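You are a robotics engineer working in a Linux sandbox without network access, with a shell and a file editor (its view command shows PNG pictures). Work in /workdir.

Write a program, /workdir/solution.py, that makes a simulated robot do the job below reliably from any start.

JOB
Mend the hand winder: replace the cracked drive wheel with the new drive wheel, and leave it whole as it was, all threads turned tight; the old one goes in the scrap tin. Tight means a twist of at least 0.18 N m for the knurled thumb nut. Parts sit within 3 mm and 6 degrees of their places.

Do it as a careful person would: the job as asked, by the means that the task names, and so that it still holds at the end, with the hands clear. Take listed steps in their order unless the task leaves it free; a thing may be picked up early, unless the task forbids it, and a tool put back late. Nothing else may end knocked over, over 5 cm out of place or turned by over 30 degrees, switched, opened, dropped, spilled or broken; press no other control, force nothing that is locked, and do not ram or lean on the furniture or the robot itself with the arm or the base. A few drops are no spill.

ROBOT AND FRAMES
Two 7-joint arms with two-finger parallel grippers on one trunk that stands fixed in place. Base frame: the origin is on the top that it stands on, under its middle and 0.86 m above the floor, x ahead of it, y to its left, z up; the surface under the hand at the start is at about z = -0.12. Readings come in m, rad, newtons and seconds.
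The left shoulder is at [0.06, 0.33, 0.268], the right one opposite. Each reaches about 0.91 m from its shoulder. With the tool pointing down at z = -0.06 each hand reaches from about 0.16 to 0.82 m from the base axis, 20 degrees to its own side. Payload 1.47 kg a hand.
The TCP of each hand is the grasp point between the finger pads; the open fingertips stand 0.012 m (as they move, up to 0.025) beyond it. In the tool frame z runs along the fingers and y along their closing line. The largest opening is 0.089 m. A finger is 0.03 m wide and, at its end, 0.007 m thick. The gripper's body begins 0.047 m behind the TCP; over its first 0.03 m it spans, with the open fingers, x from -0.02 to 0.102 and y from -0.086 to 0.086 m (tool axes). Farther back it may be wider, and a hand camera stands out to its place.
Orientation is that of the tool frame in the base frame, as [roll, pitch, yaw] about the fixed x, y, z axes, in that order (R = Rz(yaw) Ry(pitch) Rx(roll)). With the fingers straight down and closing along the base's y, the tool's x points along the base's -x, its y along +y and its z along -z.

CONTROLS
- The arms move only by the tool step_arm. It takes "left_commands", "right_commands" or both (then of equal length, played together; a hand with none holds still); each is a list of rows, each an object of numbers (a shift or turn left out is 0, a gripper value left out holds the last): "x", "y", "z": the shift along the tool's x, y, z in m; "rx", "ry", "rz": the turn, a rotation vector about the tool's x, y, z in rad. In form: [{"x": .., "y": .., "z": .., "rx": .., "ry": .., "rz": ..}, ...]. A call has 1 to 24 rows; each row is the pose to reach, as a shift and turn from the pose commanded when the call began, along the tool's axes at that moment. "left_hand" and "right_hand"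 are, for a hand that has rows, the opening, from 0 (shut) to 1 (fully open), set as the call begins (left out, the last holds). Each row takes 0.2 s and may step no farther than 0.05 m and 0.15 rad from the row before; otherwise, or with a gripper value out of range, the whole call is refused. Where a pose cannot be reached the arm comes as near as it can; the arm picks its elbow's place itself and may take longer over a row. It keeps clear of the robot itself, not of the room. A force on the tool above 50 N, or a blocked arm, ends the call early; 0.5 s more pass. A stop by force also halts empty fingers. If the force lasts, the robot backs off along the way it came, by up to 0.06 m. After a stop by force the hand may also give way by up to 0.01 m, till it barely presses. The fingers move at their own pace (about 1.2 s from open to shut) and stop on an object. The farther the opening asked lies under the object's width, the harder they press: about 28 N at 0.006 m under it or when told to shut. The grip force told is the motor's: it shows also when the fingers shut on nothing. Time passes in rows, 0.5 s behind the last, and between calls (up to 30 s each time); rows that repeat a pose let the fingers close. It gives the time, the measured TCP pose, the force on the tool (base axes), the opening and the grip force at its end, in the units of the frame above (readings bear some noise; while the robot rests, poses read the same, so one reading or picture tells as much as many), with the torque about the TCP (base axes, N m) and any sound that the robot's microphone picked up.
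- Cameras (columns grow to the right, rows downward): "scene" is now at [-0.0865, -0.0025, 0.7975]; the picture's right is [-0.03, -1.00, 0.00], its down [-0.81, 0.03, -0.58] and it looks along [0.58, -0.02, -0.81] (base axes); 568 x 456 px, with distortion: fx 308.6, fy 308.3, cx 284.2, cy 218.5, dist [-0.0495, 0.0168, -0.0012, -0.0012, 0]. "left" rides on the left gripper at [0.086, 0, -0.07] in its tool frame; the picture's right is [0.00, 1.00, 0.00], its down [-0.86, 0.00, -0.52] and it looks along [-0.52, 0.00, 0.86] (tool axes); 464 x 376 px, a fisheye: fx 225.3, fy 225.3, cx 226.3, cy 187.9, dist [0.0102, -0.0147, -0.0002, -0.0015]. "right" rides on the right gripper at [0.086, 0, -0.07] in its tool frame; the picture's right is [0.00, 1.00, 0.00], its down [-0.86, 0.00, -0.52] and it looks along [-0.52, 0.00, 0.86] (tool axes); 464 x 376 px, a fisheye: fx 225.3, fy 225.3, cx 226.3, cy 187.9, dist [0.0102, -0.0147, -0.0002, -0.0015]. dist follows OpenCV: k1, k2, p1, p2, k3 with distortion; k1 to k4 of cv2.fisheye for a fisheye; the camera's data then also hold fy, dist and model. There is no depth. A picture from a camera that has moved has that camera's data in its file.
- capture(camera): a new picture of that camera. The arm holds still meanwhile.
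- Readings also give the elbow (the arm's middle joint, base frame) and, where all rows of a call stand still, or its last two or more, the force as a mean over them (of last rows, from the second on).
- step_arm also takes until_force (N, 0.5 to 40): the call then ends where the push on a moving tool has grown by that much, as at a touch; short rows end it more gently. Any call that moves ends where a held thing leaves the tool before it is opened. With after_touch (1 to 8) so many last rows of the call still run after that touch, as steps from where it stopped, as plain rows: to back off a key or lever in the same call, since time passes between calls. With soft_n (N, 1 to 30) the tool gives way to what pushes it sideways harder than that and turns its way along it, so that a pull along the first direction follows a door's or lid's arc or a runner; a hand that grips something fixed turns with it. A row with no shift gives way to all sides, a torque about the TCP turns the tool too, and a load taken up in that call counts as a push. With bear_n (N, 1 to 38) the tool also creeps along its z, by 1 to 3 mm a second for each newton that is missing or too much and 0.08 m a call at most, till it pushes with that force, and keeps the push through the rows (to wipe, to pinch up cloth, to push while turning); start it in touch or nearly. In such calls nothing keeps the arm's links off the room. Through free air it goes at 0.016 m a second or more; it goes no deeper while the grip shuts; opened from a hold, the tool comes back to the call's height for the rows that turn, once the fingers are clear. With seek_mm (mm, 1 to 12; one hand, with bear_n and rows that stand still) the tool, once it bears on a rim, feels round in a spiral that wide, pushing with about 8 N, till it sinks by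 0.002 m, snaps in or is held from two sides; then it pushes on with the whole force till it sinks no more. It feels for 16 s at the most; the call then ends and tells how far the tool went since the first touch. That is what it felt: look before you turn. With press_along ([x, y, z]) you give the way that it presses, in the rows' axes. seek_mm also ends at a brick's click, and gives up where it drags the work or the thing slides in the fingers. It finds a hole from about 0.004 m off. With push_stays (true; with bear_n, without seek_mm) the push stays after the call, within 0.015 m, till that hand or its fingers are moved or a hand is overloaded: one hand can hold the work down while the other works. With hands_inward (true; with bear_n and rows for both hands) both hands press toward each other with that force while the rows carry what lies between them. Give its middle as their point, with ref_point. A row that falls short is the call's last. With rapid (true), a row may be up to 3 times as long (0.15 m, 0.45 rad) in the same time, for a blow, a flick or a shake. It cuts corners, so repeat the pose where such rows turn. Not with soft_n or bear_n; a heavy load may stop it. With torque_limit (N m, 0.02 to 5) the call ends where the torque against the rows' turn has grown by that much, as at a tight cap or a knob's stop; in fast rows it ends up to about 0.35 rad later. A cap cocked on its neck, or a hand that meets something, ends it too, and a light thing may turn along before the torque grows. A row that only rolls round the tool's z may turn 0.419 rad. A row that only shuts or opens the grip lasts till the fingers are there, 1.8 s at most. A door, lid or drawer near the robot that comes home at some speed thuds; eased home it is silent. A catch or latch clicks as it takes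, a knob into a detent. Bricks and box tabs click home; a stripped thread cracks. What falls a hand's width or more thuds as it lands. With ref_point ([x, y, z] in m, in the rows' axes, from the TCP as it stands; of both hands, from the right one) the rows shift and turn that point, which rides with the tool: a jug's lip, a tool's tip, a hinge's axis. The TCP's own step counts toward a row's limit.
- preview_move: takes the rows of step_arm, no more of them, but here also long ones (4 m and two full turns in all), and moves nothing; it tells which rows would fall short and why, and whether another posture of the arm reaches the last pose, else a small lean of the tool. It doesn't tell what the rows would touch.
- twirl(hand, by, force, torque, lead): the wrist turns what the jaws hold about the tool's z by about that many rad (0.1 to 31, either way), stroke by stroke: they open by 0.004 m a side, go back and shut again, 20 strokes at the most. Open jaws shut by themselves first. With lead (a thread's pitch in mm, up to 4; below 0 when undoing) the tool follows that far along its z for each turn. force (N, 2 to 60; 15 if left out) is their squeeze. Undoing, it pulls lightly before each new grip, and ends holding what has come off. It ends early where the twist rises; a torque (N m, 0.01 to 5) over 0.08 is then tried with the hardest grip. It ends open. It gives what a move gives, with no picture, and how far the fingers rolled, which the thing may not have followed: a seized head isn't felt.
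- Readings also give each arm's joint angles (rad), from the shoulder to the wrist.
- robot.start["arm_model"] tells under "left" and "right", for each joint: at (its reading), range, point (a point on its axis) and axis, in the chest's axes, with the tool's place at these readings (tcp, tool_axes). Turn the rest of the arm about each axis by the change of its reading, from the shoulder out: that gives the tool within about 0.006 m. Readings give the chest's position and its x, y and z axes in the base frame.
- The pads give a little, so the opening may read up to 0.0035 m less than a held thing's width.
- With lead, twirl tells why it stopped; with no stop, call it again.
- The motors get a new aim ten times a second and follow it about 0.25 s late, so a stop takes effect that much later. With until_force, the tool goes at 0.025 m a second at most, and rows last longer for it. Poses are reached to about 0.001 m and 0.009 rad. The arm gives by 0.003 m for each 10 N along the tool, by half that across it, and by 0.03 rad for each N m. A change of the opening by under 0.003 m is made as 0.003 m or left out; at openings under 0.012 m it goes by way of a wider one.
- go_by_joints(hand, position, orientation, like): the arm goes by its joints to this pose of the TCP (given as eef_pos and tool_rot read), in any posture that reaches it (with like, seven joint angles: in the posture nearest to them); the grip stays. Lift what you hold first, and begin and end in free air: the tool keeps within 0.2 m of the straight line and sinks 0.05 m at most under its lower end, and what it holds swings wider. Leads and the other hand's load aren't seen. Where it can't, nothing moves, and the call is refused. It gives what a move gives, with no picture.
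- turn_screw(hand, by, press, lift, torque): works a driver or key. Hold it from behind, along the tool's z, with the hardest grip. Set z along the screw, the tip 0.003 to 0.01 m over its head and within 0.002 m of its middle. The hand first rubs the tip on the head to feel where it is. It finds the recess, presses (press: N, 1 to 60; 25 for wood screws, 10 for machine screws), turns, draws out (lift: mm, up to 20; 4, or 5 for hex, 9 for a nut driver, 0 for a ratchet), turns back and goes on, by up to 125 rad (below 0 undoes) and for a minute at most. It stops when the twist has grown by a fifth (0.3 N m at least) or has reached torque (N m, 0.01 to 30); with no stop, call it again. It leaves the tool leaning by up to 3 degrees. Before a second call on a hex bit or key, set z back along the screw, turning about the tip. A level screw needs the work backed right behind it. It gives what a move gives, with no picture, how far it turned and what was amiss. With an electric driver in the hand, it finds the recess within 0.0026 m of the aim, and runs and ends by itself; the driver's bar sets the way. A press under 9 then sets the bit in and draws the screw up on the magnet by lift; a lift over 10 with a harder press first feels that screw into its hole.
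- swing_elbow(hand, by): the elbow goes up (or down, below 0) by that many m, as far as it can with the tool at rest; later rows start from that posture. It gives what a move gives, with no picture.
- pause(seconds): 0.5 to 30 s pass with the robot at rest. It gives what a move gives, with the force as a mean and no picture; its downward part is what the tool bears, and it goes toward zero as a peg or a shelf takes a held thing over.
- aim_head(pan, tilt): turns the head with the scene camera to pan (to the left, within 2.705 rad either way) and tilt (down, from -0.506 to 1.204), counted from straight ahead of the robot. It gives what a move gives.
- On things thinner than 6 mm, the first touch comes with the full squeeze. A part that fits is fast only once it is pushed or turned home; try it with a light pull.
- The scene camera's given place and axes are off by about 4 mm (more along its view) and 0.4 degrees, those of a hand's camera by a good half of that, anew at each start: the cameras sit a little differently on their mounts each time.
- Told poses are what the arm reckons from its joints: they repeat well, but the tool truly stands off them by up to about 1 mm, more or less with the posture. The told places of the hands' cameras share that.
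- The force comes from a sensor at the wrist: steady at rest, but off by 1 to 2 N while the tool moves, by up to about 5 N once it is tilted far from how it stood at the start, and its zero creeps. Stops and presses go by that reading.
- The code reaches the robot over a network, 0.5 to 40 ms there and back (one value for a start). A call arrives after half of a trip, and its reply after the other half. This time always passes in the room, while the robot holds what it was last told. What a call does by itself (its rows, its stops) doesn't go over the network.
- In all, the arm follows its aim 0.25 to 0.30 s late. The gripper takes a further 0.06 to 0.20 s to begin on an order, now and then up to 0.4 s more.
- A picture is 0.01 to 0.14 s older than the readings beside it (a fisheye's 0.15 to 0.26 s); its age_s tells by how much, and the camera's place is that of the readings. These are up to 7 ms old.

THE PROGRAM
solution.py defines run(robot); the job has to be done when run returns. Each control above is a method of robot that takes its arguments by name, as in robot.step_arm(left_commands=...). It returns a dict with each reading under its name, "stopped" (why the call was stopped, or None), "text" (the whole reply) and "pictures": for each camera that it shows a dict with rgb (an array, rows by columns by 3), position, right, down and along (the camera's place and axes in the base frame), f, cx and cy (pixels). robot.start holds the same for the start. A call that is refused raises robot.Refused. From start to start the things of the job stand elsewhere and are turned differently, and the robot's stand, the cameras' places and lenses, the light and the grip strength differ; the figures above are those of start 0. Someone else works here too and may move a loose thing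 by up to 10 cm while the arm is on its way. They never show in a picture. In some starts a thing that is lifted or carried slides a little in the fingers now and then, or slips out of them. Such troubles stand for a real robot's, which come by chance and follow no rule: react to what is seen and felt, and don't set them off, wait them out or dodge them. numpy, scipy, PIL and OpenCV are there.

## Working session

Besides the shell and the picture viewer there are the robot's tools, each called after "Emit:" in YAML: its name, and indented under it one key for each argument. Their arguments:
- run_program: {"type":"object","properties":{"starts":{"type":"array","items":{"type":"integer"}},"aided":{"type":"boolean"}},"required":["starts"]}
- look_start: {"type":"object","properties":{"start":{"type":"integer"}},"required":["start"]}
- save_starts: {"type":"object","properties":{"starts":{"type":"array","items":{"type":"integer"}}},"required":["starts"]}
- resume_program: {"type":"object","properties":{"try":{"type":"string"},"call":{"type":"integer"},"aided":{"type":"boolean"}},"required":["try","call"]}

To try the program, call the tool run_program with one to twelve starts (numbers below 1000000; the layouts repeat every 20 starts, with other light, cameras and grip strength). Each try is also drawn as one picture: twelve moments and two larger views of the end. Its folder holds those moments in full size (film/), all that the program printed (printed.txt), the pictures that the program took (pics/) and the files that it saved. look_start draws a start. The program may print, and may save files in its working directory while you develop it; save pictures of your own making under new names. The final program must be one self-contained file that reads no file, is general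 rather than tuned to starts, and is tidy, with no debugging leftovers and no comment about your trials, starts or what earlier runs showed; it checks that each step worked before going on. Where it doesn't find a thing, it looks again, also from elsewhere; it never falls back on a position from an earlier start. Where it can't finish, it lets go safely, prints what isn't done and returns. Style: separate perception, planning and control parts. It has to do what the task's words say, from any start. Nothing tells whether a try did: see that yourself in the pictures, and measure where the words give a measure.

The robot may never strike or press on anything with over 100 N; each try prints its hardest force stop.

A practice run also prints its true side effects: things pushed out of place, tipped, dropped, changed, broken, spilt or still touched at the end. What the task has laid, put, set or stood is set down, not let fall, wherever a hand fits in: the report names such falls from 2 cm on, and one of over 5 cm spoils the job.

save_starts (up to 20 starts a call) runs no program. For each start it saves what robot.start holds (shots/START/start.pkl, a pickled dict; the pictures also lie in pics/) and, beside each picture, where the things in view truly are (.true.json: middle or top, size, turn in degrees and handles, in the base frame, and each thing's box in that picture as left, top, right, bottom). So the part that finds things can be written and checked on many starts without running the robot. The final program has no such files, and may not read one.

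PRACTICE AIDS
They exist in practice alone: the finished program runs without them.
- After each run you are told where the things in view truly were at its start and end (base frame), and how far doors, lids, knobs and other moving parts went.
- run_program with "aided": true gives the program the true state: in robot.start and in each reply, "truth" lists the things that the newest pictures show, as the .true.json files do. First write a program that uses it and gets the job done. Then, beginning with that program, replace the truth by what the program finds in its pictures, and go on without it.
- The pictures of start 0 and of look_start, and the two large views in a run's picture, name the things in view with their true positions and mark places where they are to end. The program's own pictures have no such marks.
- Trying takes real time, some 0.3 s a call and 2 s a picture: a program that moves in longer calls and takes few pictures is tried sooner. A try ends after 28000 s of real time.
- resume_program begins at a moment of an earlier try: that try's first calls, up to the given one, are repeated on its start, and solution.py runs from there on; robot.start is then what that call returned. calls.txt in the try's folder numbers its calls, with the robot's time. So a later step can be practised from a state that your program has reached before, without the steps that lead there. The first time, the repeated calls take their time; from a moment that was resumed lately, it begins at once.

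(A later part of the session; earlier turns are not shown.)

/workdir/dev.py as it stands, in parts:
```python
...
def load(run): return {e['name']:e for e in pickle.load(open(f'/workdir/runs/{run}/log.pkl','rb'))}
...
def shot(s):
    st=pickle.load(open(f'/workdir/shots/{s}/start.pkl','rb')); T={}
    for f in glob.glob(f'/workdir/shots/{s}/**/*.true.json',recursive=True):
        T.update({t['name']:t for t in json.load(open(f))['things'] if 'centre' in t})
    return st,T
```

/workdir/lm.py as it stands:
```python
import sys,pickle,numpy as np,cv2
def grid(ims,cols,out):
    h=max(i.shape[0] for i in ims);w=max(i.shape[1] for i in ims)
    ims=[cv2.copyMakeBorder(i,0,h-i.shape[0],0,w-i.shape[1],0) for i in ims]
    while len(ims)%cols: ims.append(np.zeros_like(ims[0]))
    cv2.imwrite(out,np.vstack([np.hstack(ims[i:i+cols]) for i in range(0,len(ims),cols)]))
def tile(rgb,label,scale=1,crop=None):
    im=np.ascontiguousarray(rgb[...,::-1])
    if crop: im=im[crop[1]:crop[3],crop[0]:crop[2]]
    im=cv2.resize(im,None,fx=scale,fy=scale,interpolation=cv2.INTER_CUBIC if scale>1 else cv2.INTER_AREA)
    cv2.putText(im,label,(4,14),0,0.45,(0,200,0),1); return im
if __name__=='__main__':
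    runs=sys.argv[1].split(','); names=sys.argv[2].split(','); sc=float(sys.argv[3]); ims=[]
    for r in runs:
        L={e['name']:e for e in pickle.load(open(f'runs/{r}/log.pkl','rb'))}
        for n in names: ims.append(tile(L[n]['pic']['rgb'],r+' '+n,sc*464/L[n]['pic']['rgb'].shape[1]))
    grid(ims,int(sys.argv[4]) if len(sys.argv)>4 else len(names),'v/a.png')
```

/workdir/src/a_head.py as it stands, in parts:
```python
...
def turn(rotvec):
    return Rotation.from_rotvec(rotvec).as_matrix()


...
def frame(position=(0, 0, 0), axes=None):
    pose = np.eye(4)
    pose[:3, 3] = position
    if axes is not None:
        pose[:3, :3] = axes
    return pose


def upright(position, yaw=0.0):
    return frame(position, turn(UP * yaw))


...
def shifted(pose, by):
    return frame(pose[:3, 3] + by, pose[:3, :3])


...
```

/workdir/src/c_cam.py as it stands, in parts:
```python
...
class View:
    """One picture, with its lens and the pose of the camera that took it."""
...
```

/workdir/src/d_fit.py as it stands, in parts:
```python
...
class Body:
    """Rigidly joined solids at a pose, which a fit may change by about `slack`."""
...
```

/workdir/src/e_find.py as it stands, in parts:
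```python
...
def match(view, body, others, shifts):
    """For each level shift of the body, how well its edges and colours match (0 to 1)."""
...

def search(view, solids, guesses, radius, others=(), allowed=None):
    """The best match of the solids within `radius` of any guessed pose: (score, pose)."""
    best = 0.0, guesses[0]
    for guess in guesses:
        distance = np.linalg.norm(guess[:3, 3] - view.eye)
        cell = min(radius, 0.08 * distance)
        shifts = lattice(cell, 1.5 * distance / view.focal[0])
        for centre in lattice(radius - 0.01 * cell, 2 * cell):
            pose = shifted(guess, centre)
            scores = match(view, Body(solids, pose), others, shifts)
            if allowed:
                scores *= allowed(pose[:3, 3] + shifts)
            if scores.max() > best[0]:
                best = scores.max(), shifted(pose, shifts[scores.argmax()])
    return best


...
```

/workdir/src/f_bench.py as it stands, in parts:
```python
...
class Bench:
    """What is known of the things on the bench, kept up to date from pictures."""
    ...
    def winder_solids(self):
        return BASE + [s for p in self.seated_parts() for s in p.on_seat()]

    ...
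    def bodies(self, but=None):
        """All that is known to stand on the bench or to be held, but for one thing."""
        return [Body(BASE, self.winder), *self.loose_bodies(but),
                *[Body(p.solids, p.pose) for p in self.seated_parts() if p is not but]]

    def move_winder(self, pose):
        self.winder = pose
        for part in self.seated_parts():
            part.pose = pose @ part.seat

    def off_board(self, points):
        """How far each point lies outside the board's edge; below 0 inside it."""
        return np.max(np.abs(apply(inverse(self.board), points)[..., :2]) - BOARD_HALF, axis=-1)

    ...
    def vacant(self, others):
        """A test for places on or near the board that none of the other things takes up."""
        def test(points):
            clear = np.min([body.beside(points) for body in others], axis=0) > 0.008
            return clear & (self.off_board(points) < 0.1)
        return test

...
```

View /workdir/v/a.png

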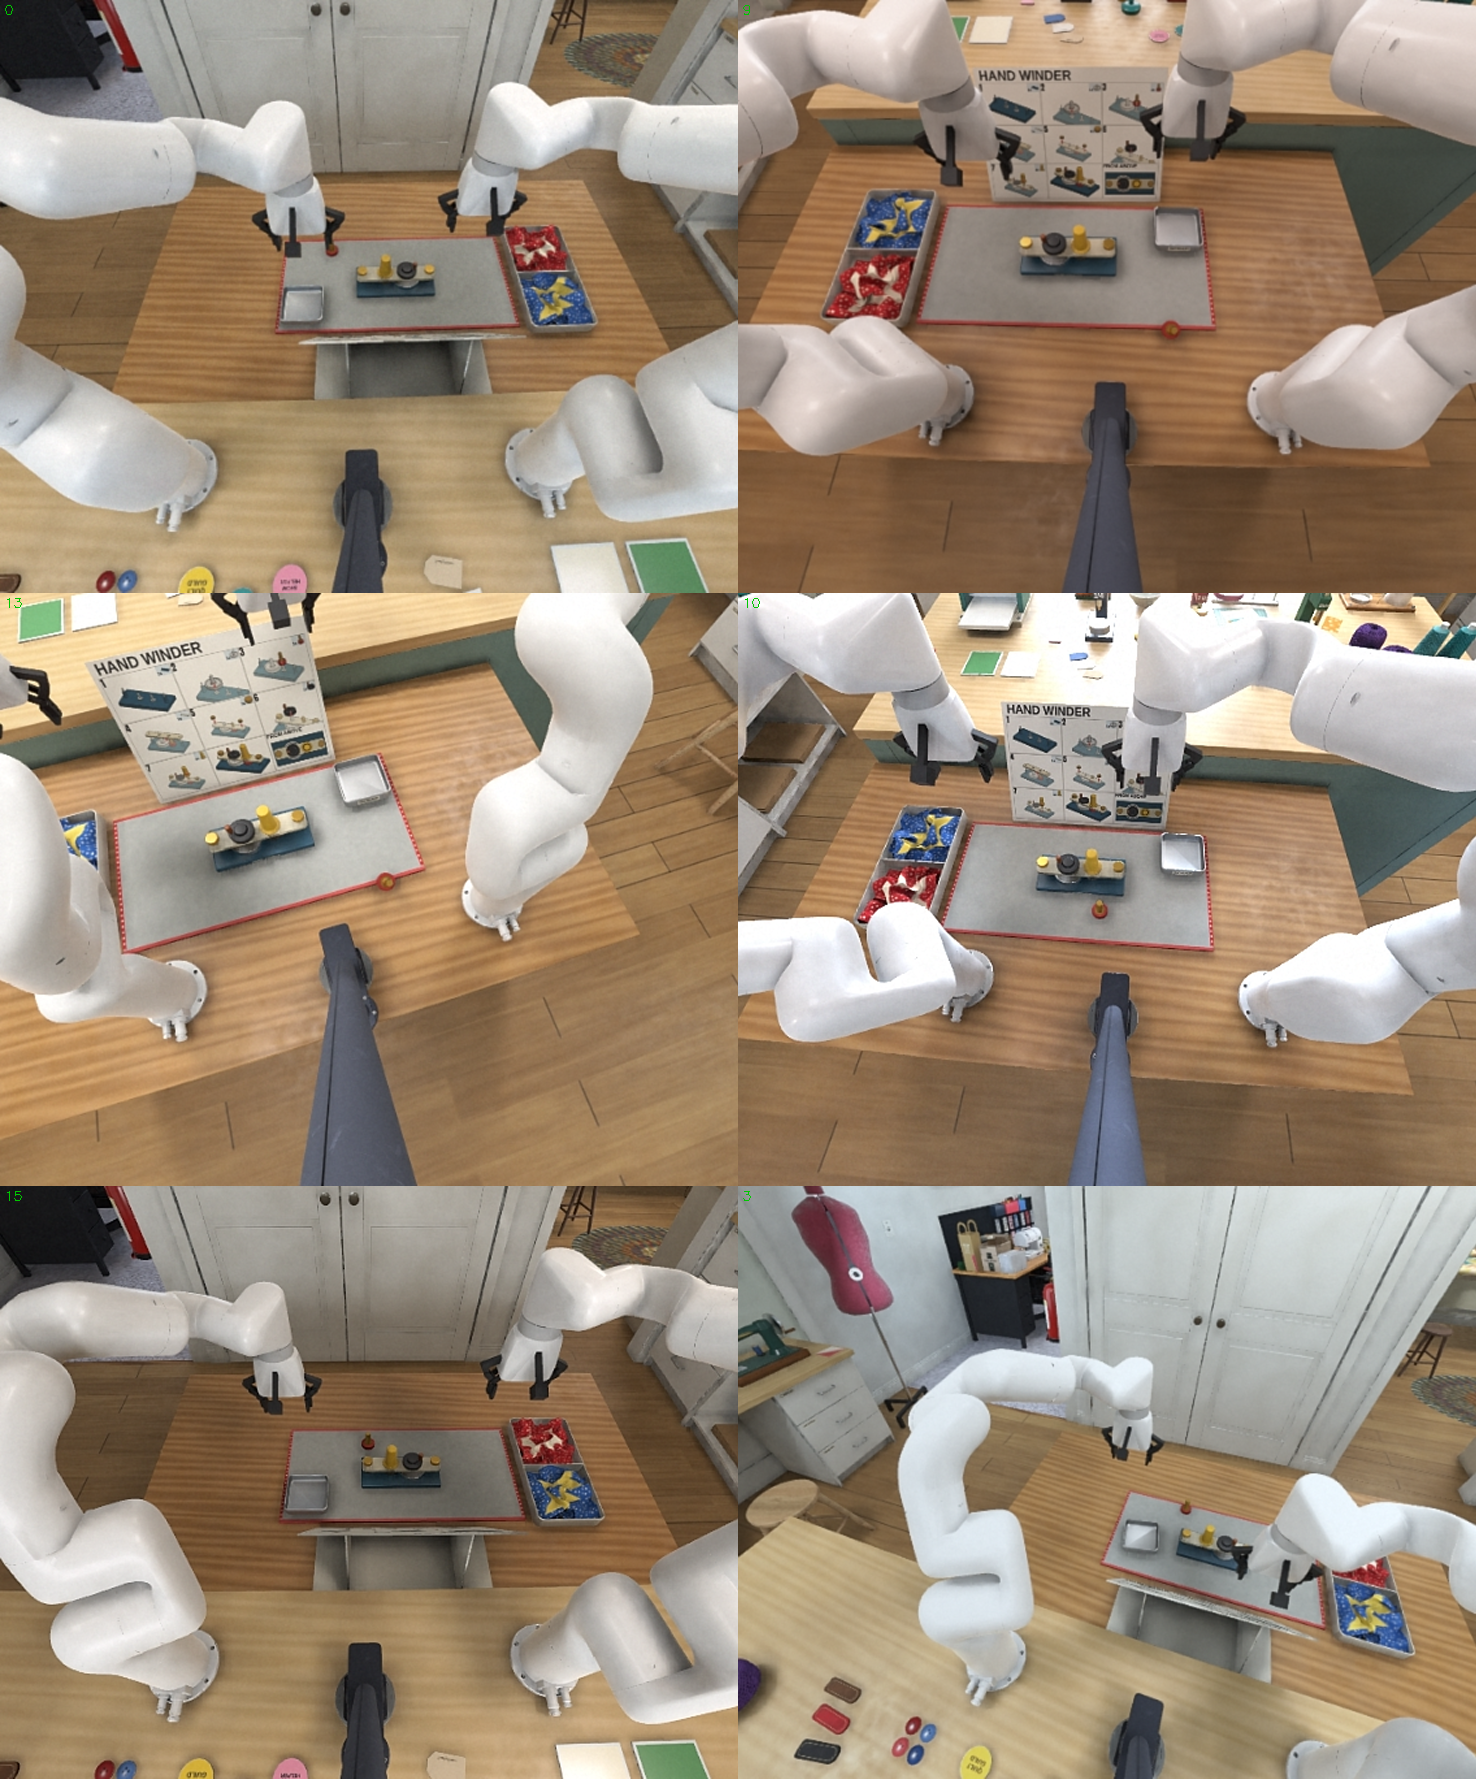

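```bash
cd /workdir; python - <<'E'
s=open('src/e_find.py').read()
s=s.replace('''def search(view, solids, guesses, radius, others=(), allowed=None):
    """The best match of the solids within `radius` of any guessed pose: (score, pose)."""''','''def search(view, solids, guesses, radius, others=(), likely=None):
    """The best match of the solids within `radius` of any guessed pose: (score, pose).

    `likely` weighs places, from 0 to 1.
    """''')
s=s.replace('''            scores = match(view, Body(solids, pose), others, shifts)
            if allowed:
                scores *= allowed(pose[:3, 3] + shifts)
            if scores.max() > best[0]:
                best = scores.max(), shifted(pose, shifts[scores.argmax()])
''','''            weights = likely(pose[:3, 3] + shifts) if likely else 1.0
            if np.max(weights) > best[0]:
                scores = weights * match(view, Body(solids, pose), others, shifts)
                if scores.max() > best[0]:
                    best = scores.max(), shifted(pose, shifts[scores.argmax()])
''')
open('src/e_find.py','w').write(s)
E
cat > t10.py <<'E'
exec(open('dev.py').read())
for s in range(20):
    st,T=shot(s); v=View(st['pictures']['scene'])
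    B=Bench(); W,B.board,B.tin,_=pickle.load(open(f'v/lay{s}.pkl','rb')); B.move_winder(W)
    solids=B.winder_solids(); w=Body(solids,search(v,solids,[W],0.03)[1],STANDING); fit([v],[w],(2,2,2)); v.pose=shifted(v.pose,W[:3,3]-w.pose[:3,3])
    new=B.parts['new']; others=B.bodies(new); c=np.array(T['drive wheel']['centre']); vac=B.vacant(others)
    g=upright([*c[:2],B.level])
    out=[round(search(v,NEW_WHEEL,[g],0.02,others)[0],2)]
    if T['drive wheel']['tilt']>5:
        out+=[[round(search(v,NEW_WHEEL,[frame(g[:3,3],turn([0,-l,0]))],0.03,others)[0],2) for l in (0.2,0.3,0.42)]]
    for m in (0.025,0.1):
        sc,p=search(v,NEW_WHEEL,[B.board],0.42,others,lambda P: vac(P)*(B.off_board(P)<m)*(np.linalg.norm(P[:,:2]-c[:2],axis=1)>0.04))
        out+=[round(sc,2),np.round(B.off_board(p[:3,3]),2)]
    print(s,out)
E
python t10.py
```

```text
0 [np.float64(0.46), np.float64(0.17), np.float64(-0.01), np.float64(0.42), np.float64(0.06)]
1 [np.float64(0.59), np.float64(0.15), np.float64(-0.01), np.float64(0.42), np.float64(0.07)]
2 [np.float64(0.71), np.float64(0.3), np.float64(-0.09), np.float64(0.44), np.float64(0.07)]
3 [np.float64(0.6), np.float64(0.16), np.float64(-0.01), np.float64(0.37), np.float64(0.07)]
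4 [np.float64(0.59), np.float64(0.18), np.float64(-0.01), np.float64(0.4), np.float64(0.07)]
5 [np.float64(0.58), np.float64(0.23), np.float64(-0.09), np.float64(0.37), np.float64(0.07)]
6 [np.float64(0.73), np.float64(0.3), np.float64(-0.09), np.float64(0.5), np.float64(0.07)]
7 [np.float64(0.58), np.float64(0.29), np.float64(-0.09), np.float64(0.46), np.float64(0.08)]
8 [np.float64(0.54), np.float64(0.16), np.float64(-0.01), np.float64(0.43), np.float64(0.07)]
9 [np.float64(0.49), [np.float64(0.59), np.float64(0.67), np.float64(0.71)], np.float64(0.29), np.float64(-0.09), np.float64(0.46), np.float64(0.08)]
10 [np.float64(0.71), np.float64(0.27), np.float64(-0.09), np.float64(0.47), np.float64(0.07)]
11 [np.float64(0.67), np.float64(0.19), np.float64(-0.01), np.float64(0.43), np.float64(0.07)]
12 [np.float64(0.66), np.float64(0.18), np.float64(-0.01), np.float64(0.44), np.float64(0.06)]
13 [np.float64(0.51), [np.float64(0.6), np.float64(0.65), np.float64(0.67)], np.float64(0.31), np.float64(-0.09), np.float64(0.47), np.float64(0.07)]
14 [np.float64(0.54), np.float64(0.15), np.float64(-0.01), np.float64(0.42), np.float64(0.08)]
15 [np.float64(0.67), np.float64(0.18), np.float64(-0.01), np.float64(0.48), np.float64(0.07)]
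16 [np.float64(0.57), np.float64(0.15), np.float64(-0.01), np.float64(0.44), np.float64(0.07)]
17 [np.float64(0.58), np.float64(0.24), np.float64(-0.09), np.float64(0.42), np.float64(0.07)]
18 [np.float64(0.75), np.float64(0.28), np.float64(-0.09), np.float64(0.45), np.float64(0.08)]
19 [np.float64(0.52), np.float64(0.14), np.float64(-0.01), np.float64(0.38), np.float64(0.07)]
```

```bash
cd /workdir; cat explib.py; for f in exp3.py exp7.py exp8.py; do echo "#### $f"; cat $f; done; ls runs; ls runs/012_start0 | head
```

```text
import numpy as np, pickle
from scipy.spatial.transform import Rotation as Rot
def Rz(a): return Rot.from_euler('z',a).as_matrix()
def Ry(a): return Rot.from_euler('y',a).as_matrix()
def Rx(a): return Rot.from_euler('x',a).as_matrix()
DOWN=np.diag([-1.,1,-1])
class Arm:
    def __init__(s,robot,hand,st):
        s.r=robot;s.h=hand;s.st=st; s.sync()
    def sync(s): s.cp=s.p;s.cR=s.R
    def upd(s,r):
        s.st['last']={**s.st['last'],**r}; return s.st['last']
    @property
    def p(s): return np.array(s.st['last'][s.h+'_eef_pos'])
    @property
    def R(s): return Rot.from_euler('xyz',s.st['last'][s.h+'_tool_rot']).as_matrix()
    def go(s,p,R=None,step=0.04,rstep=0.12,grip=None,**kw):
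        p=np.array(p,float)
        for it in range(10):
            R0=s.cR;p0=s.cp
            if R is None: R=R0
            d=R0.T@(p-p0); rv=Rot.from_matrix(R0.T@R).as_rotvec()
            n=max(1,int(np.ceil(max(np.linalg.norm(d)/step,np.linalg.norm(rv)/rstep))))
            m=min(n,24)
            rows=[dict(zip(['x','y','z','rx','ry','rz'],map(float,np.r_[d,rv]*k/n))) for k in range(1,m+1)]
            a={s.h+'_commands':rows}
            if grip is not None: a[s.h+'_hand']=grip
            r=s.upd(s.r.step_arm(**a,**kw))
            s.cp=p0+R0@d*m/n; s.cR=R0@Rot.from_rotvec(rv*m/n).as_matrix()
            if r['stopped']: s.sync()
            if n<=24 or r['stopped']: break
        if r['stopped'] and 'as was asked' not in r['stopped']: print('stopped',r['stopped'])
        return r
    def grip(s,gap,**kw):
        return s.upd(s.r.step_arm(**{s.h+'_commands':[{}],s.h+'_hand':float(min(1,gap/0.0888))},**kw))
    def cap(s,name=None,cam=None):
        r=s.upd(s.r.capture(camera=cam or s.h))
        if name: pickle.dump(r,open(name+'.pkl','wb'))
        return r
def brief(r,h):
    return f"t={r['time']} p={r[h+'_eef_pos']} rot={r[h+'_tool_rot']} F={r[h+'_contact_force']} T={r[h+'_wrist_torque']} gap={r[h+'_finger_gap']} gf={r[h+'_grip_force']} stop={r['stopped']}"
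def extra(r):
    return ' | '.join(l for l in r['text'].split('\n') if not any(l.startswith(k) for k in ['time','left_','right_','chest','head pan']))
def tr(r,*names):
    for t in r.get('truth',[]):
        if any(n in t['name'] for n in names) and 'centre' in t: print('     ',t['name'],t['centre'],t['yaw'],t['tilt'])
def roll(A,ang,dz=0,step=0.415,**kw):
    n=int(np.ceil(abs(ang)/step))
    rows=[{'rz':float(ang*k/n),'z':float(dz*k/n)} for k in range(1,n+1)]
    r=A.upd(A.r.step_arm(**{A.h+'_commands':rows},**kw))
    if r['stopped']: A.sync()
    else:
        A.cp=A.cp+A.cR[:,2]*dz; A.cR=A.cR@Rz(ang)
    return r
def q7(A): return A.st['last'][A.h+'_joint angles'][6]
def place(A,p,up=0.17,gap=0.02):
    A.go([p[0],p[1],up]); A.go([p[0],p[1],p[2]+0.005])
    r=A.go([p[0],p[1],p[2]-0.008],step=0.002,until_force=3); print('place',brief(r,A.h)[:130])
    A.grip(r[A.h+'_finger_gap']+gap); A.go([p[0],p[1],up])
#### exp3.py
def run(robot):
    st={'last':robot.start}
    L=Arm(robot,'left',st);Rr=Arm(robot,'right',st)
    Rr.go([0.33,-0.25,0.28],DOWN)
    R=Rz(np.pi/2)@DOWN
    # right camera looks along +y, a little upward
    Rr.go([0.35,-0.12,0.22],Rx(1.2)@Rz(np.pi/2)@DOWN); print(brief(st['last'],'right'),extra(st['last']))
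    def show(name,dz):
        L.go([0.35,0.1,0.26],R)
        L.go([0.35,0.03,0.26+dz],Rx(-0.9)@R); Rr.cap(name)
        L.go([0.35,0.1,0.26],R)
    def place(p):
        L.go([p[0],p[1],0.2],R); L.go([p[0],p[1],p[2]+0.006],R)
        r=L.go([p[0],p[1],p[2]-0.006],R,step=0.002,until_force=3); print('place',brief(r,'left'))
        L.grip(r['left_finger_gap']+0.02); L.go([p[0],p[1],0.2],R)
    L.go([0.382,0.072,0.20],R,grip=0.6)
    L.go([0.382,0.072,0.11],R)
    r=L.grip(0.0); print(brief(r,'left'))
    L.go([0.382,0.072,0.20],R); L.cap('nocore')
    show('core_u',0)
    place([0.27,0.33,0.06])
    L.go([0.382,0.129,0.20],R,grip=0.85); L.cap('k0')
    L.go([0.382,0.129,0.083],R); L.cap('k1')
    r=L.grip(0.0); print(brief(r,'left')); L.cap('k2')
    for z in [0.085,0.088,0.092,0.098,0.11]:
        r=L.go([0.382,0.129,z],R); print(brief(r,'left'))
    L.go([0.382,0.129,0.20],R); r=L.cap('k3'); tr(r,'crank','base','fly')
    show('crank_u',-0.02)
    place([0.27,0.24,0.033])
    L.go([0.382,0.10,0.15],R,grip=1); r=L.cap('bare'); tr(r,'crank','base','core')
    L.go([0.382,0.19,0.15],R,grip=0.45)
    L.go([0.382,0.19,0.084],R); L.cap('n1')
    r=L.grip(0.0); print(brief(r,'left')); L.cap('n2')
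    print(r['text'])
#### exp7.py
def run(robot):
    st={'last':robot.start}
    L=Arm(robot,'left',st);Rr=Arm(robot,'right',st)
    L.cp=np.array([0.382,0.19,0.1200]); L.cR=Rz(2.431)@Rx(np.pi)
    R=Rz(np.pi/2)@DOWN
    roll(L,4.0); L.go([0.382,0.19,0.2],R)
    def show(name,dz):
        L.go([0.35,0.1,0.24],R)
        L.go([0.35,-0.03,0.24+dz],Rx(-0.9)@R); Rr.cap(name)
        L.go([0.35,0.1,0.24],R)
    show('nut_u',0)
    place(L,[0.27,0.17,0.036])
    L.go([0.382,0.19,0.13]); L.cap('stud')
    L.go([0.382,0.01,0.13],grip=0.4); L.go([0.382,0.01,0.084])
    roll(L,q7(L)+2.95); L.grip(0)
    for k in range(4): 
        r=roll(L,-0.1); print('loosen',brief(r,'left'))
    r=L.cap(); tr(r,'nut')
    for k in range(7):
        a=2.95-q7(L)
        r=roll(L,-a,-a/6.283*0.001)
        if k==6: break
        r=L.grip(0.034); r=roll(L,q7(L)+2.95); r=L.grip(0.0)
    r=L.go(L.cp+[0,0,0.005],step=0.001,until_force=3); print('pull',brief(r,'left'))
    L.go([0.382,0.01,0.15]); roll(L,q7(L)+1.0); L.go([0.382,0.01,0.15],R)
    place(L,[0.27,0.11,0.036])
    L.go([0.382,0.10,0.15],grip=0.7); L.cap('p0')
    L.go([0.382,0.10,0.067]); L.cap('p1')
    r=L.grip(0); print(brief(r,'left'))
    for z in [0.070,0.075,0.08,0.085,0.09,0.1,0.12]:
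        r=L.go([0.382,0.10,z]); print(brief(r,'left'))
    r=L.cap('p2'); tr(r,'plate','wheel','base')
    L.go([0.382,0.10,0.2]); L.cap('p3')
    show('plate_u',0.0)
    place(L,[0.382,0.32,0.030])
    L.go([0.382,0.10,0.15],grip=0.45); r=L.cap('o0'); tr(r,'plate','wheel','base')
    L.go([0.382,0.0715,0.12]); L.go([0.382,0.0715,0.075]); L.cap('o1')
    r=L.grip(0); print(brief(r,'left'))
    for z in [0.078,0.082,0.09,0.1,0.12]:
        r=L.go([0.382,0.0715,z]); print(brief(r,'left'))
    r=L.cap('o2'); tr(r,'plate','wheel','base')
    L.go([0.382,0.0715,0.2]); show('old_u',0.0)
    Rr.go([0.30,-0.35,0.30],DOWN)
    place(L,[0.457,-0.15,0.061])
    L.go([0.382,0.0715,0.15],grip=1); L.cap('b0')
    L.go([0.382,0.0715,0.09]); L.cap('b1')
    L.go([0.382,0.0715,0.15]); L.go([0.33,0.0715,0.13],DOWN)
    L.go([0.33,0.0715,0.08],Ry(-0.7)@DOWN); L.cap('b2')
    L.go([0.33,0.0715,0.15],DOWN);L.go([0.33,-0.121,0.15],R,grip=0.45)
    L.go([0.33,-0.121,0.057]); r=L.grip(0); print(brief(r,'left'))
    L.go([0.33,-0.121,0.15]); L.go([0.382,0.0715,0.15]); r=L.cap('nw');tr(r,'plate','wheel','base')
#### exp8.py
def sb(r): return f"p={r['left_eef_pos']} F={r['left_contact_force']} {'STOP' if r['stopped'] else ''}"
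def tol(L,name,c,z0,z1,offs,**kw):
    for dx,dy in offs:
        p=np.array([c[0]+dx*1e-3,c[1]+dy*1e-3])
        L.go([*p,z0+0.003]); L.go([*p,z0]); 
        r=L.go([*p,z1],step=0.004,until_force=5,**kw); print(name,dx,dy,sb(r))
        L.sync(); L.go([*L.cp[:2],z0+0.002])
    r=L.cap(); tr(r,name,'base')
def run(robot):
    st={'last':robot.start}
    L=Arm(robot,'left',st)
    R=Rz(np.pi/2)@DOWN; L.cR=R
    offs=[(0,0),(0,1),(0,2),(0,3),(0,-2),(0,-3),(2,0),(3,0),(-2,0),(-3,0)]
    c=[0.381,0.0715]
    tol(L,'drive',c,0.106,0.088,offs)
    L.go([*c,0.106]); r=L.go([*c,0.07],step=0.004,until_force=8); print('seat',sb(r)); L.grip(0.03); L.go([*c,0.15],grip=0.7)
    r=L.cap('a0'); tr(r,'drive','base')
    L.go([0.382,0.32,0.12],R); L.cap('a1'); L.go([0.3812,0.321,0.033]); L.grip(0); L.go([0.382,0.32,0.13]); L.go([0.382,0.1005,0.12]); r=L.cap('a2');tr(r,'plate')
    c=[0.382,0.1005]
    tol(L,'plate',c,0.105,0.070,offs)
    L.go([*c,0.105]); r=L.go([*c,0.066],step=0.004,until_force=8); print('seat',sb(r)); L.grip(0.06); L.go([*c,0.15],grip=0.5)
    r=L.cap('a3'); tr(r,'plate','base')
    L.go([0.27,0.17,0.12],R);L.cap('a4'); L.go([0.27,0.17,0.036]); L.grip(0); L.go([0.27,0.17,0.12]); L.go([0.382,0.19,0.11]); r=L.cap('a5');tr(r,'nut')
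    c=[0.382,0.19]
    tol(L,'nut',c,0.098,0.086,offs)
    L.go([*c,0.12]); place(L,[0.27,0.17,0.036],0.12)
    L.go([0.27,0.24,0.15],grip=0.85);L.cap('a6'); L.go([0.27,0.24,0.033]); L.grip(0); L.go([0.27,0.24,0.13]); L.go([0.382,0.129,0.12]); r=L.cap('a7');tr(r,'crank')
    c=[0.382,0.1295]
    tol(L,'crank',c,0.103,0.090,offs)
    L.go([*c,0.103]); r=L.go([*c,0.078],step=0.004,until_force=15); print('seat',sb(r),extra(r)); L.grip(0.07); L.go([*c,0.17],grip=0.6)
    r=L.cap('a8'); tr(r,'crank','base')
    L.go([0.27,0.33,0.15]);L.cap('a9'); L.go([0.27,0.33,0.06]); L.grip(0); L.go([0.27,0.33,0.18]); L.go([0.382,0.072,0.17]); r=L.cap('a10');tr(r,'core')
    c=[0.382,0.072]
    tol(L,'core',c,0.136,0.120,offs)
    L.go([*c,0.136]); r=L.go([*c,0.105],step=0.004,until_force=15); print('seat',sb(r),extra(r)); L.grip(0.05); L.go([*c,0.2],grip=0.6)
    r=L.cap('a11'); tr(r,'crank','base','core')
002_start2
003_start2
004_start2
005_start2
006_start2
007_start2
008_start2
009_start2
010_start2
011_start2
012_start0
012_start13
012_start3
012_start6
calls.txt
film
film.png
log.pkl
pics
printed.txt
solution.py
```

```bash
cd /workdir; cat > t10.py <<'E'
exec(open('dev.py').read())
for s in range(20):
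    st,T=shot(s); z=T['winder base']['foot_top_z'][0]
    print(s,z,[ (np.array(st[h+'_eef_pos'])-[0,0,z]).round(2).tolist() for h in('left','right')],[np.round(st[h+'_tool_rot'],1).tolist() for h in('left','right')],[np.round(st[h+'_elbow'],2).tolist() for h in('left','right')],st['head pan, tilt'])
print(st.keys())
E
python t10.py; head -c 1500 runs/012_start3/calls.txt; grep -n STOP runs/012_start*/printed.txt
```

```text
0 -0.112 [[0.45, 0.11, 0.31], [0.48, -0.24, 0.32]] [[3.1, 0.0, 3.1], [3.1, 0.0, -3.1]] [[0.1, 0.31, 0.56], [0.11, -0.43, 0.55]] [-0.035, 0.948]
1 -0.112 [[0.6, 0.13, 0.3], [0.53, -0.4, 0.35]] [[-3.1, 0.0, -3.1], [3.1, 0.0, -3.1]] [[0.22, 0.31, 0.52], [0.12, -0.5, 0.51]] [-0.25, 0.88]
2 0.008 [[0.49, 0.28, 0.25], [0.46, -0.08, 0.27]] [[3.1, -0.0, 3.1], [3.1, 0.0, -3.1]] [[0.12, 0.49, 0.51], [0.1, -0.31, 0.56]] [-0.023, 1.009]
3 -0.112 [[0.61, 0.19, 0.29], [0.35, -0.18, 0.27]] [[3.1, 0.0, 3.1], [3.1, 0.0, 3.1]] [[0.24, 0.38, 0.5], [0.03, -0.41, 0.55]] [0.323, 0.77]
4 -0.112 [[0.44, 0.15, 0.33], [0.33, -0.2, 0.29]] [[-3.1, 0.0, -3.1], [-3.1, 0.0, 3.1]] [[0.07, 0.34, 0.57], [0.02, -0.46, 0.53]] [0.122, 0.949]
5 0.008 [[0.5, 0.44, 0.25], [0.51, -0.08, 0.26]] [[-3.1, 0.0, 3.1], [3.1, 0.0, -3.1]] [[0.12, 0.26, 0.55], [0.14, -0.3, 0.55]] [-0.063, 1.045]
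6 0.008 [[0.38, 0.26, 0.33], [0.46, -0.05, 0.27]] [[3.1, 0.0, -3.1], [3.1, 0.0, -3.1]] [[0.07, 0.53, 0.49], [0.11, -0.29, 0.56]] [0.225, 1.201]
7 0.008 [[0.28, 0.66, 0.25], [0.38, -0.09, 0.32]] [[-3.1, 0.0, 3.1], [3.1, 0.0, 3.1]] [[0.03, 0.33, 0.56], [0.04, -0.36, 0.56]] [-0.009, 1.066]
8 -0.112 [[0.53, 0.18, 0.29], [0.53, -0.31, 0.31]] [[-3.1, 0.0, 3.1], [3.1, 0.0, 3.1]] [[0.15, 0.31, 0.55], [0.15, -0.49, 0.51]] [0.195, 0.831]
9 0.008 [[0.4, 0.24, 0.26], [0.45, -0.12, 0.27]] [[3.1, 0.0, -3.1], [3.1, 0.0, 3.1]] [[0.0, 0.39, 0.55], [0.08, -0.33, 0.56]] [0.026, 1.086]
10 0.008 [[0.35, 0.3, 0.32], [0.39, -0.04, 0.29]] [[-3.1, 0.0, -3.1], [3.1, 0.0, -3.1]] [[-0.02, 0.49, 0.51], [0.07, -0.32, 0.56]] [0.082, 1.077]
11 -0.112 [[0.45, 0.09, 0.34], [0.32, -0.23, 0.27]] [[3.1, 0.0, -3.1], [-3.1, 0.0, -3.1]] [[0.1, 0.31, 0.56], [-0.0, -0.48, 0.52]] [0.105, 0.963]
12 -0.112 [[0.45, 0.1, 0.33], [0.51, -0.34, 0.28]] [[-3.1, 0.0, -3.1], [3.1, 0.0, -3.1]] [[0.09, 0.31, 0.56], [0.13, -0.52, 0.48]] [0.059, 0.956]
13 0.008 [[0.51, 0.4, 0.28], [0.52, -0.05, 0.33]] [[-3.1, 0.0, -3.1], [3.1, 0.0, -3.1]] [[0.11, 0.24, 0.55], [0.17, -0.29, 0.54]] [-0.29, 1.201]
14 -0.112 [[0.55, 0.11, 0.29], [0.46, -0.25, 0.34]] [[3.1, 0.0, 3.1], [-3.1, 0.0, 3.1]] [[0.19, 0.3, 0.53], [0.09, -0.45, 0.54]] [-0.079, 0.93]
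15 -0.112 [[0.59, 0.18, 0.25], [0.54, -0.32, 0.33]] [[3.1, 0.0, 3.1], [-3.1, 0.0, 3.1]] [[0.23, 0.36, 0.51], [0.15, -0.47, 0.52]] [-0.01, 0.939]
16 -0.112 [[0.51, 0.18, 0.26], [0.54, -0.37, 0.33]] [[3.1, 0.0, 3.1], [3.1, 0.0, -3.1]] [[0.15, 0.32, 0.55], [0.14, -0.5, 0.5]] [-0.028, 0.771]
17 0.008 [[0.39, 0.25, 0.27], [0.39, -0.03, 0.27]] [[3.1, 0.0, -3.1], [3.1, -0.0, 3.1]] [[0.01, 0.44, 0.54], [0.08, -0.32, 0.57]] [-0.072, 1.086]
18 0.008 [[0.38, 0.27, 0.34], [0.45, -0.11, 0.27]] [[3.1, 0.0, -3.1], [3.1, 0.0, -3.1]] [[0.07, 0.54, 0.48], [0.08, -0.32, 0.57]] [0.068, 1.086]
19 -0.112 [[0.45, 0.12, 0.33], [0.54, -0.3, 0.31]] [[3.1, 0.0, -3.1], [3.1, 0.0, 3.1]] [[0.09, 0.31, 0.56], [0.15, -0.48, 0.51]] [-0.03, 0.93]
dict_keys(['stopped', 'text', 'time', 'left_eef_pos', 'left_tool_rot', 'left_contact_force', 'left_wrist_torque', 'left_finger_gap', 'left_grip_force', 'left_joint angles', 'left_elbow', 'right_eef_pos', 'right_tool_rot', 'right_contact_force', 'right_wrist_torque', 'right_finger_gap', 'right_grip_force', 'right_joint angles', 'right_elbow', 'chest position', 'chest axes', 'head pan, tilt', 'pictures', 'arm_model'])
1 1.0 s step_arm
2 4.3 s step_arm
3 5.5 s step_arm
4 8.8 s step_arm
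5 8.9 s capture
6 10.2 s aim_head
7 10.2 s capture
8 13.6 s step_arm
9 13.6 s capture
10 14.8 s step_arm
11 14.8 s capture
12 17.5 s step_arm
13 17.5 s capture
14 18.9 s step_arm
15 18.9 s capture
16 20.6 s step_arm
17 20.7 s capture
18 22.4 s step_arm
19 22.4 s capture
20 23.6 s step_arm
21 24.4 s step_arm
22 26.1 s step_arm
23 26.1 s capture
24 26.9 s step_arm
25 29.8 s step_arm
26 31.1 s step_arm
27 32.3 s step_arm
28 32.3 s capture
29 33.4 s step_arm
30 34.2 s step_arm
31 35.0 s step_arm
32 35.0 s capture
33 36.3 s step_arm
34 36.4 s capture
35 37.5 s step_arm
36 38.3 s step_arm
37 38.3 s capture
38 41.2 s step_arm
39 41.3 s capture
40 43.1 s step_arm
41 44.2 s step_arm
42 45.6 s step_arm
43 45.6 s capture
44 47.8 s step_arm
45 47.8 s capture
46 48.9 s step_arm
47 49.7 s step_arm
48 50.4 s step_arm
49 50.5 s capture
50 52.3 s step_arm
51 52.4 s capture
52 53.5 s step_arm
53 54.5 s step_arm
54 54.5 s capture
55 56.7 s step_arm
56 56.7 s capture
57 58.6 s step_arm
58 59.7 s step_arm
59 61.3 s step_arm
60 61.3 s capture
61 62.9 s step_arm
62 62.9 s capture
63 64.0 s step_arm
64 64.1 s capture
65 65.2 s step_arm
66 67.1 s step_arm
67 67.1 s capture
68 68.3 s step_arm
69 68.3 s capture
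70 69.4 s step_arm
71 70.2 s step_arm
72 72.7 s step_arm
73 72.8 s capture
74 73.9 s step_arm
75 74.7 s step_arm
76 75.4 s step_arm
77 75.5 s capture
78 77.3 s step_arm
79 77.4 s capture
80 78.5 s step_arm
81 79.8 s step_arm
82 runs/012_start3/printed.txt:39:STOP left 133.8 stopped in row 1 (left hand): the arm was blocked (upper arm on something outside); the commanded pose is now the measured one
```

```bash
cd /workdir; cat exp5.py exp6.py; echo; grep -h -i -E "tight|screw|torque|T=" runs/006_start2/printed.txt runs/007_start2/printed.txt runs/008_start2/printed.txt runs/009_start2/printed.txt | cut -c1-260 | tail -40; python - <<'E'
import pickle,numpy as np
st=pickle.load(open('/workdir/shots/3/start.pkl','rb'))
print(st['arm_model']['left'])
E
```

```text
def run(robot):
    st={'last':robot.start}
    L=Arm(robot,'left',st)
    L.cp=np.array([0.382,0.19,0.084]); L.cR=Rz(np.pi/2)@DOWN
    tot=0
    for k in range(9):
        a=4.0 if k==0 else 5.9
        r=roll(L,-a,-a/6.283*0.001); tot+=a; print('turn',round(tot/6.283,2),brief(r,'left'),r['left_joint angles'][6],extra(r))
        if tot>5*6.28:
            p=L.cp.copy()
            r=L.go(p+[0,0,0.004],step=0.001,until_force=3); print('pull',brief(r,'left'),extra(r))
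            r=L.cap(f't{k}'); tr(r,'nut','base')
            if not r['stopped'] and L.p[2]>p[2]+0.003:
                r=L.go(p+[0,0,0.03]); print('up',brief(r,'left'),extra(r)); r=L.cap(f'off'); tr(r,'nut','base'); break
            L.go(p)
        r=L.grip(0.034); print('open',brief(r,'left'))
        r=roll(L,5.9); print('back',brief(r,'left'))
        r=L.grip(0.0); print('shut',brief(r,'left'))
def run(robot):
    st={'last':robot.start}
    L=Arm(robot,'left',st)
    L.cp=np.array([0.382,0.19,0.1200]); L.cR=Rz(2.431)@Rx(np.pi)
    L.go([0.382,0.19,0.097])
    r=L.go([0.382,0.19,0.085],step=0.001,until_force=3); print('touch',brief(r,'left'))
    r=L.cap(); tr(r,'nut','base')
    tot=0
    for k in range(9):
        a=5.9
        if k==0: L.go(L.cp-[0,0,0.001])
        r=roll(L,a,a/6.283*0.001,torque_limit=0.08); tot+=a; print('turn',round(tot/6.283,2),brief(r,'left'),r['left_joint angles'][6])
        if r['stopped']: break
        if k<2:
            p=L.cp.copy()
            r=L.go(p+[0,0,0.004],step=0.001,until_force=3); print('pull',brief(r,'left'))
            r=L.cap(); tr(r,'nut','base')
            L.go(p)
        r=L.grip(0.034)
        r=roll(L,-5.9)
        r=L.grip(0.0)
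    r=L.cap(); tr(r,'nut','base')
    for k in range(10):
        r=roll(L,0.06); print('tight',brief(r,'left'),r['left_joint angles'][6])
    r=L.cap(); tr(r,'nut','base')

turn 2.51 t=74.1 p=[0.3816, 0.1899, 0.0871] rot=[3.142, 0.0, 2.433] F=[0.2, 0.1, 0.2] T=[-0.02, 0.06, 0.0] gap=0.0256 gf=27.7 stop=None 2.936 left joints allow a turn about the tool's z of: [6.283, -0.175]
open t=75.2 p=[0.3816, 0.1899, 0.0871] rot=[3.142, 0.0, 2.433] F=[0.3, 0.2, 0.2] T=[-0.04, 0.04, 0.0] gap=0.0347 gf=0.0 stop=None
back t=78.8 p=[0.3817, 0.1898, 0.0864] rot=[3.136, 0.004, 2.806] F=[0.3, 0.3, 0.0] T=[-0.04, 0.04, 0.0] gap=0.0347 gf=0.1 stop=None
shut t=80.1 p=[0.3818, 0.1895, 0.0865] rot=[3.136, 0.005, 2.817] F=[0.0, -1.7, 0.3] T=[-0.05, 0.02, -0.01] gap=0.0256 gf=28.3 stop=None
turn 3.45 t=83.8 p=[0.3816, 0.1896, 0.0878] rot=[3.138, -0.002, 2.43] F=[0.2, 0.2, 0.4] T=[-0.05, 0.04, -0.03] gap=0.0256 gf=27.8 stop=None 2.934 left joints allow a turn about the tool's z of: [6.283, -0.175]
open t=85.0 p=[0.3816, 0.1896, 0.0878] rot=[3.138, -0.002, 2.43] F=[0.3, 0.3, 0.2] T=[-0.05, 0.04, 0.0] gap=0.0344 gf=0.2 stop=None
back t=88.5 p=[0.3816, 0.1904, 0.0874] rot=[3.141, 0.005, 2.812] F=[0.0, 0.2, 0.3] T=[-0.04, 0.0, 0.01] gap=0.0344 gf=0.0 stop=None
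shut t=89.8 p=[0.3814, 0.19, 0.0874] rot=[-3.14, 0.005, 2.813] F=[-0.6, -1.6, 0.5] T=[-0.09, 0.02, -0.01] gap=0.0259 gf=27.9 stop=None
turn 4.39 t=93.4 p=[0.3818, 0.1898, 0.089] rot=[-3.141, 0.0, 2.435] F=[0.1, 0.3, 0.2] T=[-0.08, 0.05, -0.02] gap=0.0259 gf=28.1 stop=None 2.934 left joints allow a turn about the tool's z of: [6.283, -0.175]
open t=94.3 p=[0.3819, 0.1898, 0.0889] rot=[-3.141, -0.001, 2.435] F=[0.1, 0.6, 0.2] T=[-0.1, 0.03, 0.0] gap=0.0339 gf=0.0 stop=None
back t=98.0 p=[0.3813, 0.1897, 0.0879] rot=[3.142, 0.0, 2.807] F=[-0.5, 0.6, -0.1] T=[-0.11, -0.05, 0.0] gap=0.0339 gf=0.1 stop=None
shut t=99.1 p=[0.3815, 0.1898, 0.088] rot=[-3.141, 0.002, 2.815] F=[0.6, 0.7, 0.6] T=[-0.04, 0.03, 0.0] gap=0.0256 gf=27.8 stop=None
turn 5.33 t=102.6 p=[0.3818, 0.1897, 0.0895] rot=[3.14, -0.002, 2.428] F=[0.3, 0.4, 0.3] T=[-0.04, 0.07, 0.02] gap=0.0256 gf=28.3 stop=None 2.929 left joints allow a turn about the tool's z of: [6.283, -0.175]
pull t=103.7 p=[0.3818, 0.1897, 0.0895] rot=[3.14, -0.002, 2.428] F=[0.0, 0.2, 0.0] T=[-0.01, 0.04, 0.01] gap=0.0256 gf=27.8 stop=stopped in row 3 (left hand): the force on the tool changed by as much as was asked; the commanded pose now lies on the row's line
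open t=105.6 p=[0.3818, 0.1908, 0.0894] rot=[3.139, -0.002, 2.426] F=[0.3, 0.0, 0.0] T=[0.0, 0.04, 0.0] gap=0.0344 gf=0.1 stop=None
back t=109.1 p=[0.382, 0.1906, 0.0892] rot=[3.138, 0.003, 2.808] F=[0.2, 0.2, 0.1] T=[-0.03, 0.02, 0.0] gap=0.0344 gf=0.0 stop=None
shut t=110.5 p=[0.3817, 0.1898, 0.0893] rot=[3.14, 0.004, 2.81] F=[-0.5, -2.3, 0.1] T=[-0.04, 0.03, -0.01] gap=0.0256 gf=27.8 stop=None
turn 6.27 t=114.0 p=[0.3819, 0.1899, 0.0904] rot=[3.141, -0.002, 2.435] F=[0.0, 0.4, 0.1] T=[-0.07, -0.01, 0.01] gap=0.0256 gf=27.5 stop=None 2.936 left joints allow a turn about the tool's z of: [6.283, -0.175]
pull t=115.5 p=[0.3818, 0.1902, 0.0938] rot=[3.142, -0.002, 2.431] F=[0.2, 0.1, -0.3] T=[-0.01, 0.03, 0.0] gap=0.0256 gf=27.5 stop=None left joints allow a turn about the tool's z of: [6.283, -0.175]
up t=116.3 p=[0.3815, 0.1907, 0.1199] rot=[3.142, -0.002, 2.431] F=[0.2, 0.2, -0.8] T=[-0.04, 0.02, 0.0] gap=0.0256 gf=28.2 stop=None left joints allow a turn about the tool's z of: [6.283, -0.175]
touch t=119.3 p=[0.3814, 0.1901, 0.0903] rot=[3.141, -0.002, 2.431] F=[0.2, -0.3, 0.1] T=[-0.03, 0.04, 0.0] gap=0.0256 gf=27.7 stop=stopped in row 8 (left hand): the force on the tool changed by as much as was asked; the commanded pose now lies on the row's li
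turn 0.94 t=123.6 p=[0.3815, 0.19, 0.0888] rot=[3.14, 0.002, 2.808] F=[-3.0, 1.2, 2.7] T=[0.03, 0.02, 0.03] gap=0.0256 gf=27.8 stop=None -2.471
pull t=124.7 p=[0.3815, 0.1901, 0.0888] rot=[3.14, 0.002, 2.808] F=[-0.4, -0.1, 0.1] T=[0.01, -0.01, 0.0] gap=0.0256 gf=28.4 stop=stopped in row 3 (left hand): the force on the tool changed by as much as was asked; the commanded pose now lies on the row's line
turn 1.88 t=135.4 p=[0.3812, 0.1902, 0.0871] rot=[-3.14, 0.003, 2.813] F=[-2.4, -0.2, 0.0] T=[-0.02, 0.05, 0.0] gap=0.0256 gf=28.3 stop=None -2.473
pull t=136.5 p=[0.3812, 0.1902, 0.0871] rot=[-3.141, 0.004, 2.815] F=[-0.6, 0.2, 0.2] T=[0.01, 0.11, -0.02] gap=0.0256 gf=27.8 stop=stopped in row 3 (left hand): the force on the tool changed by as much as was asked; the commanded pose now lies on the row's li
turn 2.82 t=149.1 p=[0.3815, 0.1902, 0.0858] rot=[-3.141, -0.002, 2.81] F=[-2.7, -0.8, 0.0] T=[-0.09, 0.02, 0.03] gap=0.0259 gf=28.1 stop=None -2.492
turn 3.76 t=159.0 p=[0.3815, 0.1904, 0.0853] rot=[3.141, 0.004, 2.81] F=[-0.3, 0.0, -0.3] T=[-0.03, 0.07, 0.02] gap=0.0253 gf=27.7 stop=None -2.503
turn 4.7 t=169.8 p=[0.3815, 0.1903, 0.0838] rot=[-3.14, -0.002, 2.807] F=[-2.9, 0.2, 0.0] T=[-0.02, 0.01, 0.02] gap=0.0256 gf=28.1 stop=None -2.522
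turn 5.63 t=179.3 p=[0.3814, 0.1902, 0.0831] rot=[-3.141, 0.002, 2.812] F=[1.2, -0.9, 0.3] T=[-0.17, 0.14, 0.02] gap=0.0256 gf=27.8 stop=None -2.534
turn 6.57 t=187.3 p=[0.3815, 0.1902, 0.0832] rot=[-3.14, 0.0, 0.101] F=[0.3, 0.2, 0.0] T=[0.0, 0.03, -0.03] gap=0.0256 gf=28.0 stop=stopped in row 8 (left hand): the torque grew by the amount asked; the commanded pose is now the measured one 0.684
tight t=188.1 p=[0.3815, 0.1903, 0.0832] rot=[-3.14, 0.0, 0.046] F=[0.1, -0.1, 0.0] T=[-0.05, 0.06, 0.1] gap=0.0256 gf=28.1 stop=None 0.632
tight t=188.8 p=[0.3815, 0.1903, 0.0831] rot=[-3.14, 0.0, -0.016] F=[0.3, 0.1, -0.1] T=[-0.02, 0.09, 0.11] gap=0.0256 gf=28.1 stop=None 0.576
tight t=189.6 p=[0.3815, 0.1904, 0.0831] rot=[3.141, 0.0, -0.077] F=[0.6, -0.2, 0.1] T=[0.03, 0.05, 0.1] gap=0.0256 gf=27.6 stop=None 0.503
tight t=190.3 p=[0.3815, 0.1904, 0.0831] rot=[-3.142, 0.002, -0.131] F=[-0.2, 0.4, 0.3] T=[-0.02, 0.05, 0.17] gap=0.0256 gf=27.9 stop=None 0.452
tight t=191.0 p=[0.3818, 0.1904, 0.0831] rot=[-3.141, 0.0, -0.192] F=[0.3, -0.1, 0.3] T=[0.01, 0.02, 0.13] gap=0.0256 gf=27.7 stop=None 0.394
tight t=191.8 p=[0.3818, 0.1904, 0.0831] rot=[3.141, 0.0, -0.25] F=[0.2, 0.4, 0.1] T=[0.02, 0.02, 0.16] gap=0.0256 gf=28.4 stop=None 0.34
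tight t=192.5 p=[0.3819, 0.1903, 0.0831] rot=[3.142, 0.0, -0.309] F=[-0.2, -0.7, 0.3] T=[0.02, 0.05, 0.32] gap=0.0256 gf=28.2 stop=None 0.284
tight t=193.2 p=[0.3819, 0.1903, 0.083] rot=[-3.141, -0.002, -0.372] F=[2.4, 0.2, 0.1] T=[0.0, -0.05, 0.23] gap=0.0256 gf=27.7 stop=None 0.229
tight t=194.0 p=[0.3813, 0.1906, 0.083] rot=[3.141, -0.002, -0.43] F=[1.3, 0.8, 0.8] T=[0.05, -0.02, 0.23] gap=0.0256 gf=28.1 stop=None 0.18
tight t=194.7 p=[0.3813, 0.1906, 0.0828] rot=[-3.141, -0.002, -0.49] F=[0.1, -0.7, 0.5] T=[-0.02, 0.04, 0.3] gap=0.0256 gf=27.7 stop=None 0.124
{'at': [-0.48747, 0.53547, 0.90094, 1.70065, -0.4592, 1.13062, -2.59548], 'range': [[-3.05433, 3.05433], [-2.02458, 2.05949], [-3.05433, 3.05433], [-0.05236, 3.15905], [-3.05433, 3.05433], [-1.65806, 3.10669], [-3.05433, 3.05433]], 'point': [[0.06, 0.33, 0.0], [0.06, 0.33, 0.0], [0.1921, 0.4, 0.252], [0.2361, 0.3768, 0.2354], [0.5441, 0.2298, 0.1526], [0.5441, 0.2298, 0.1526], [0.6092, 0.1904, 0.0556]], 'axis': [[0.0, 0.0, -1.0], [-0.4683, 0.8836, 0.0], [-0.4508, -0.239, -0.86], [0.3048, 0.8643, -0.4], [-0.7735, 0.4697, 0.4255], [0.5195, 0.8545, 0.0012], [-0.0012, -0.0007, 1.0]], 'slides': [False, False, False, False, False, False, False], 'tcp': [0.6094, 0.1905, -0.0942], 'tool_axes': [[-1.0, 0.0002, -0.0012], [0.0002, 1.0, 0.0007], [0.0012, 0.0007, -1.0]]}
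```

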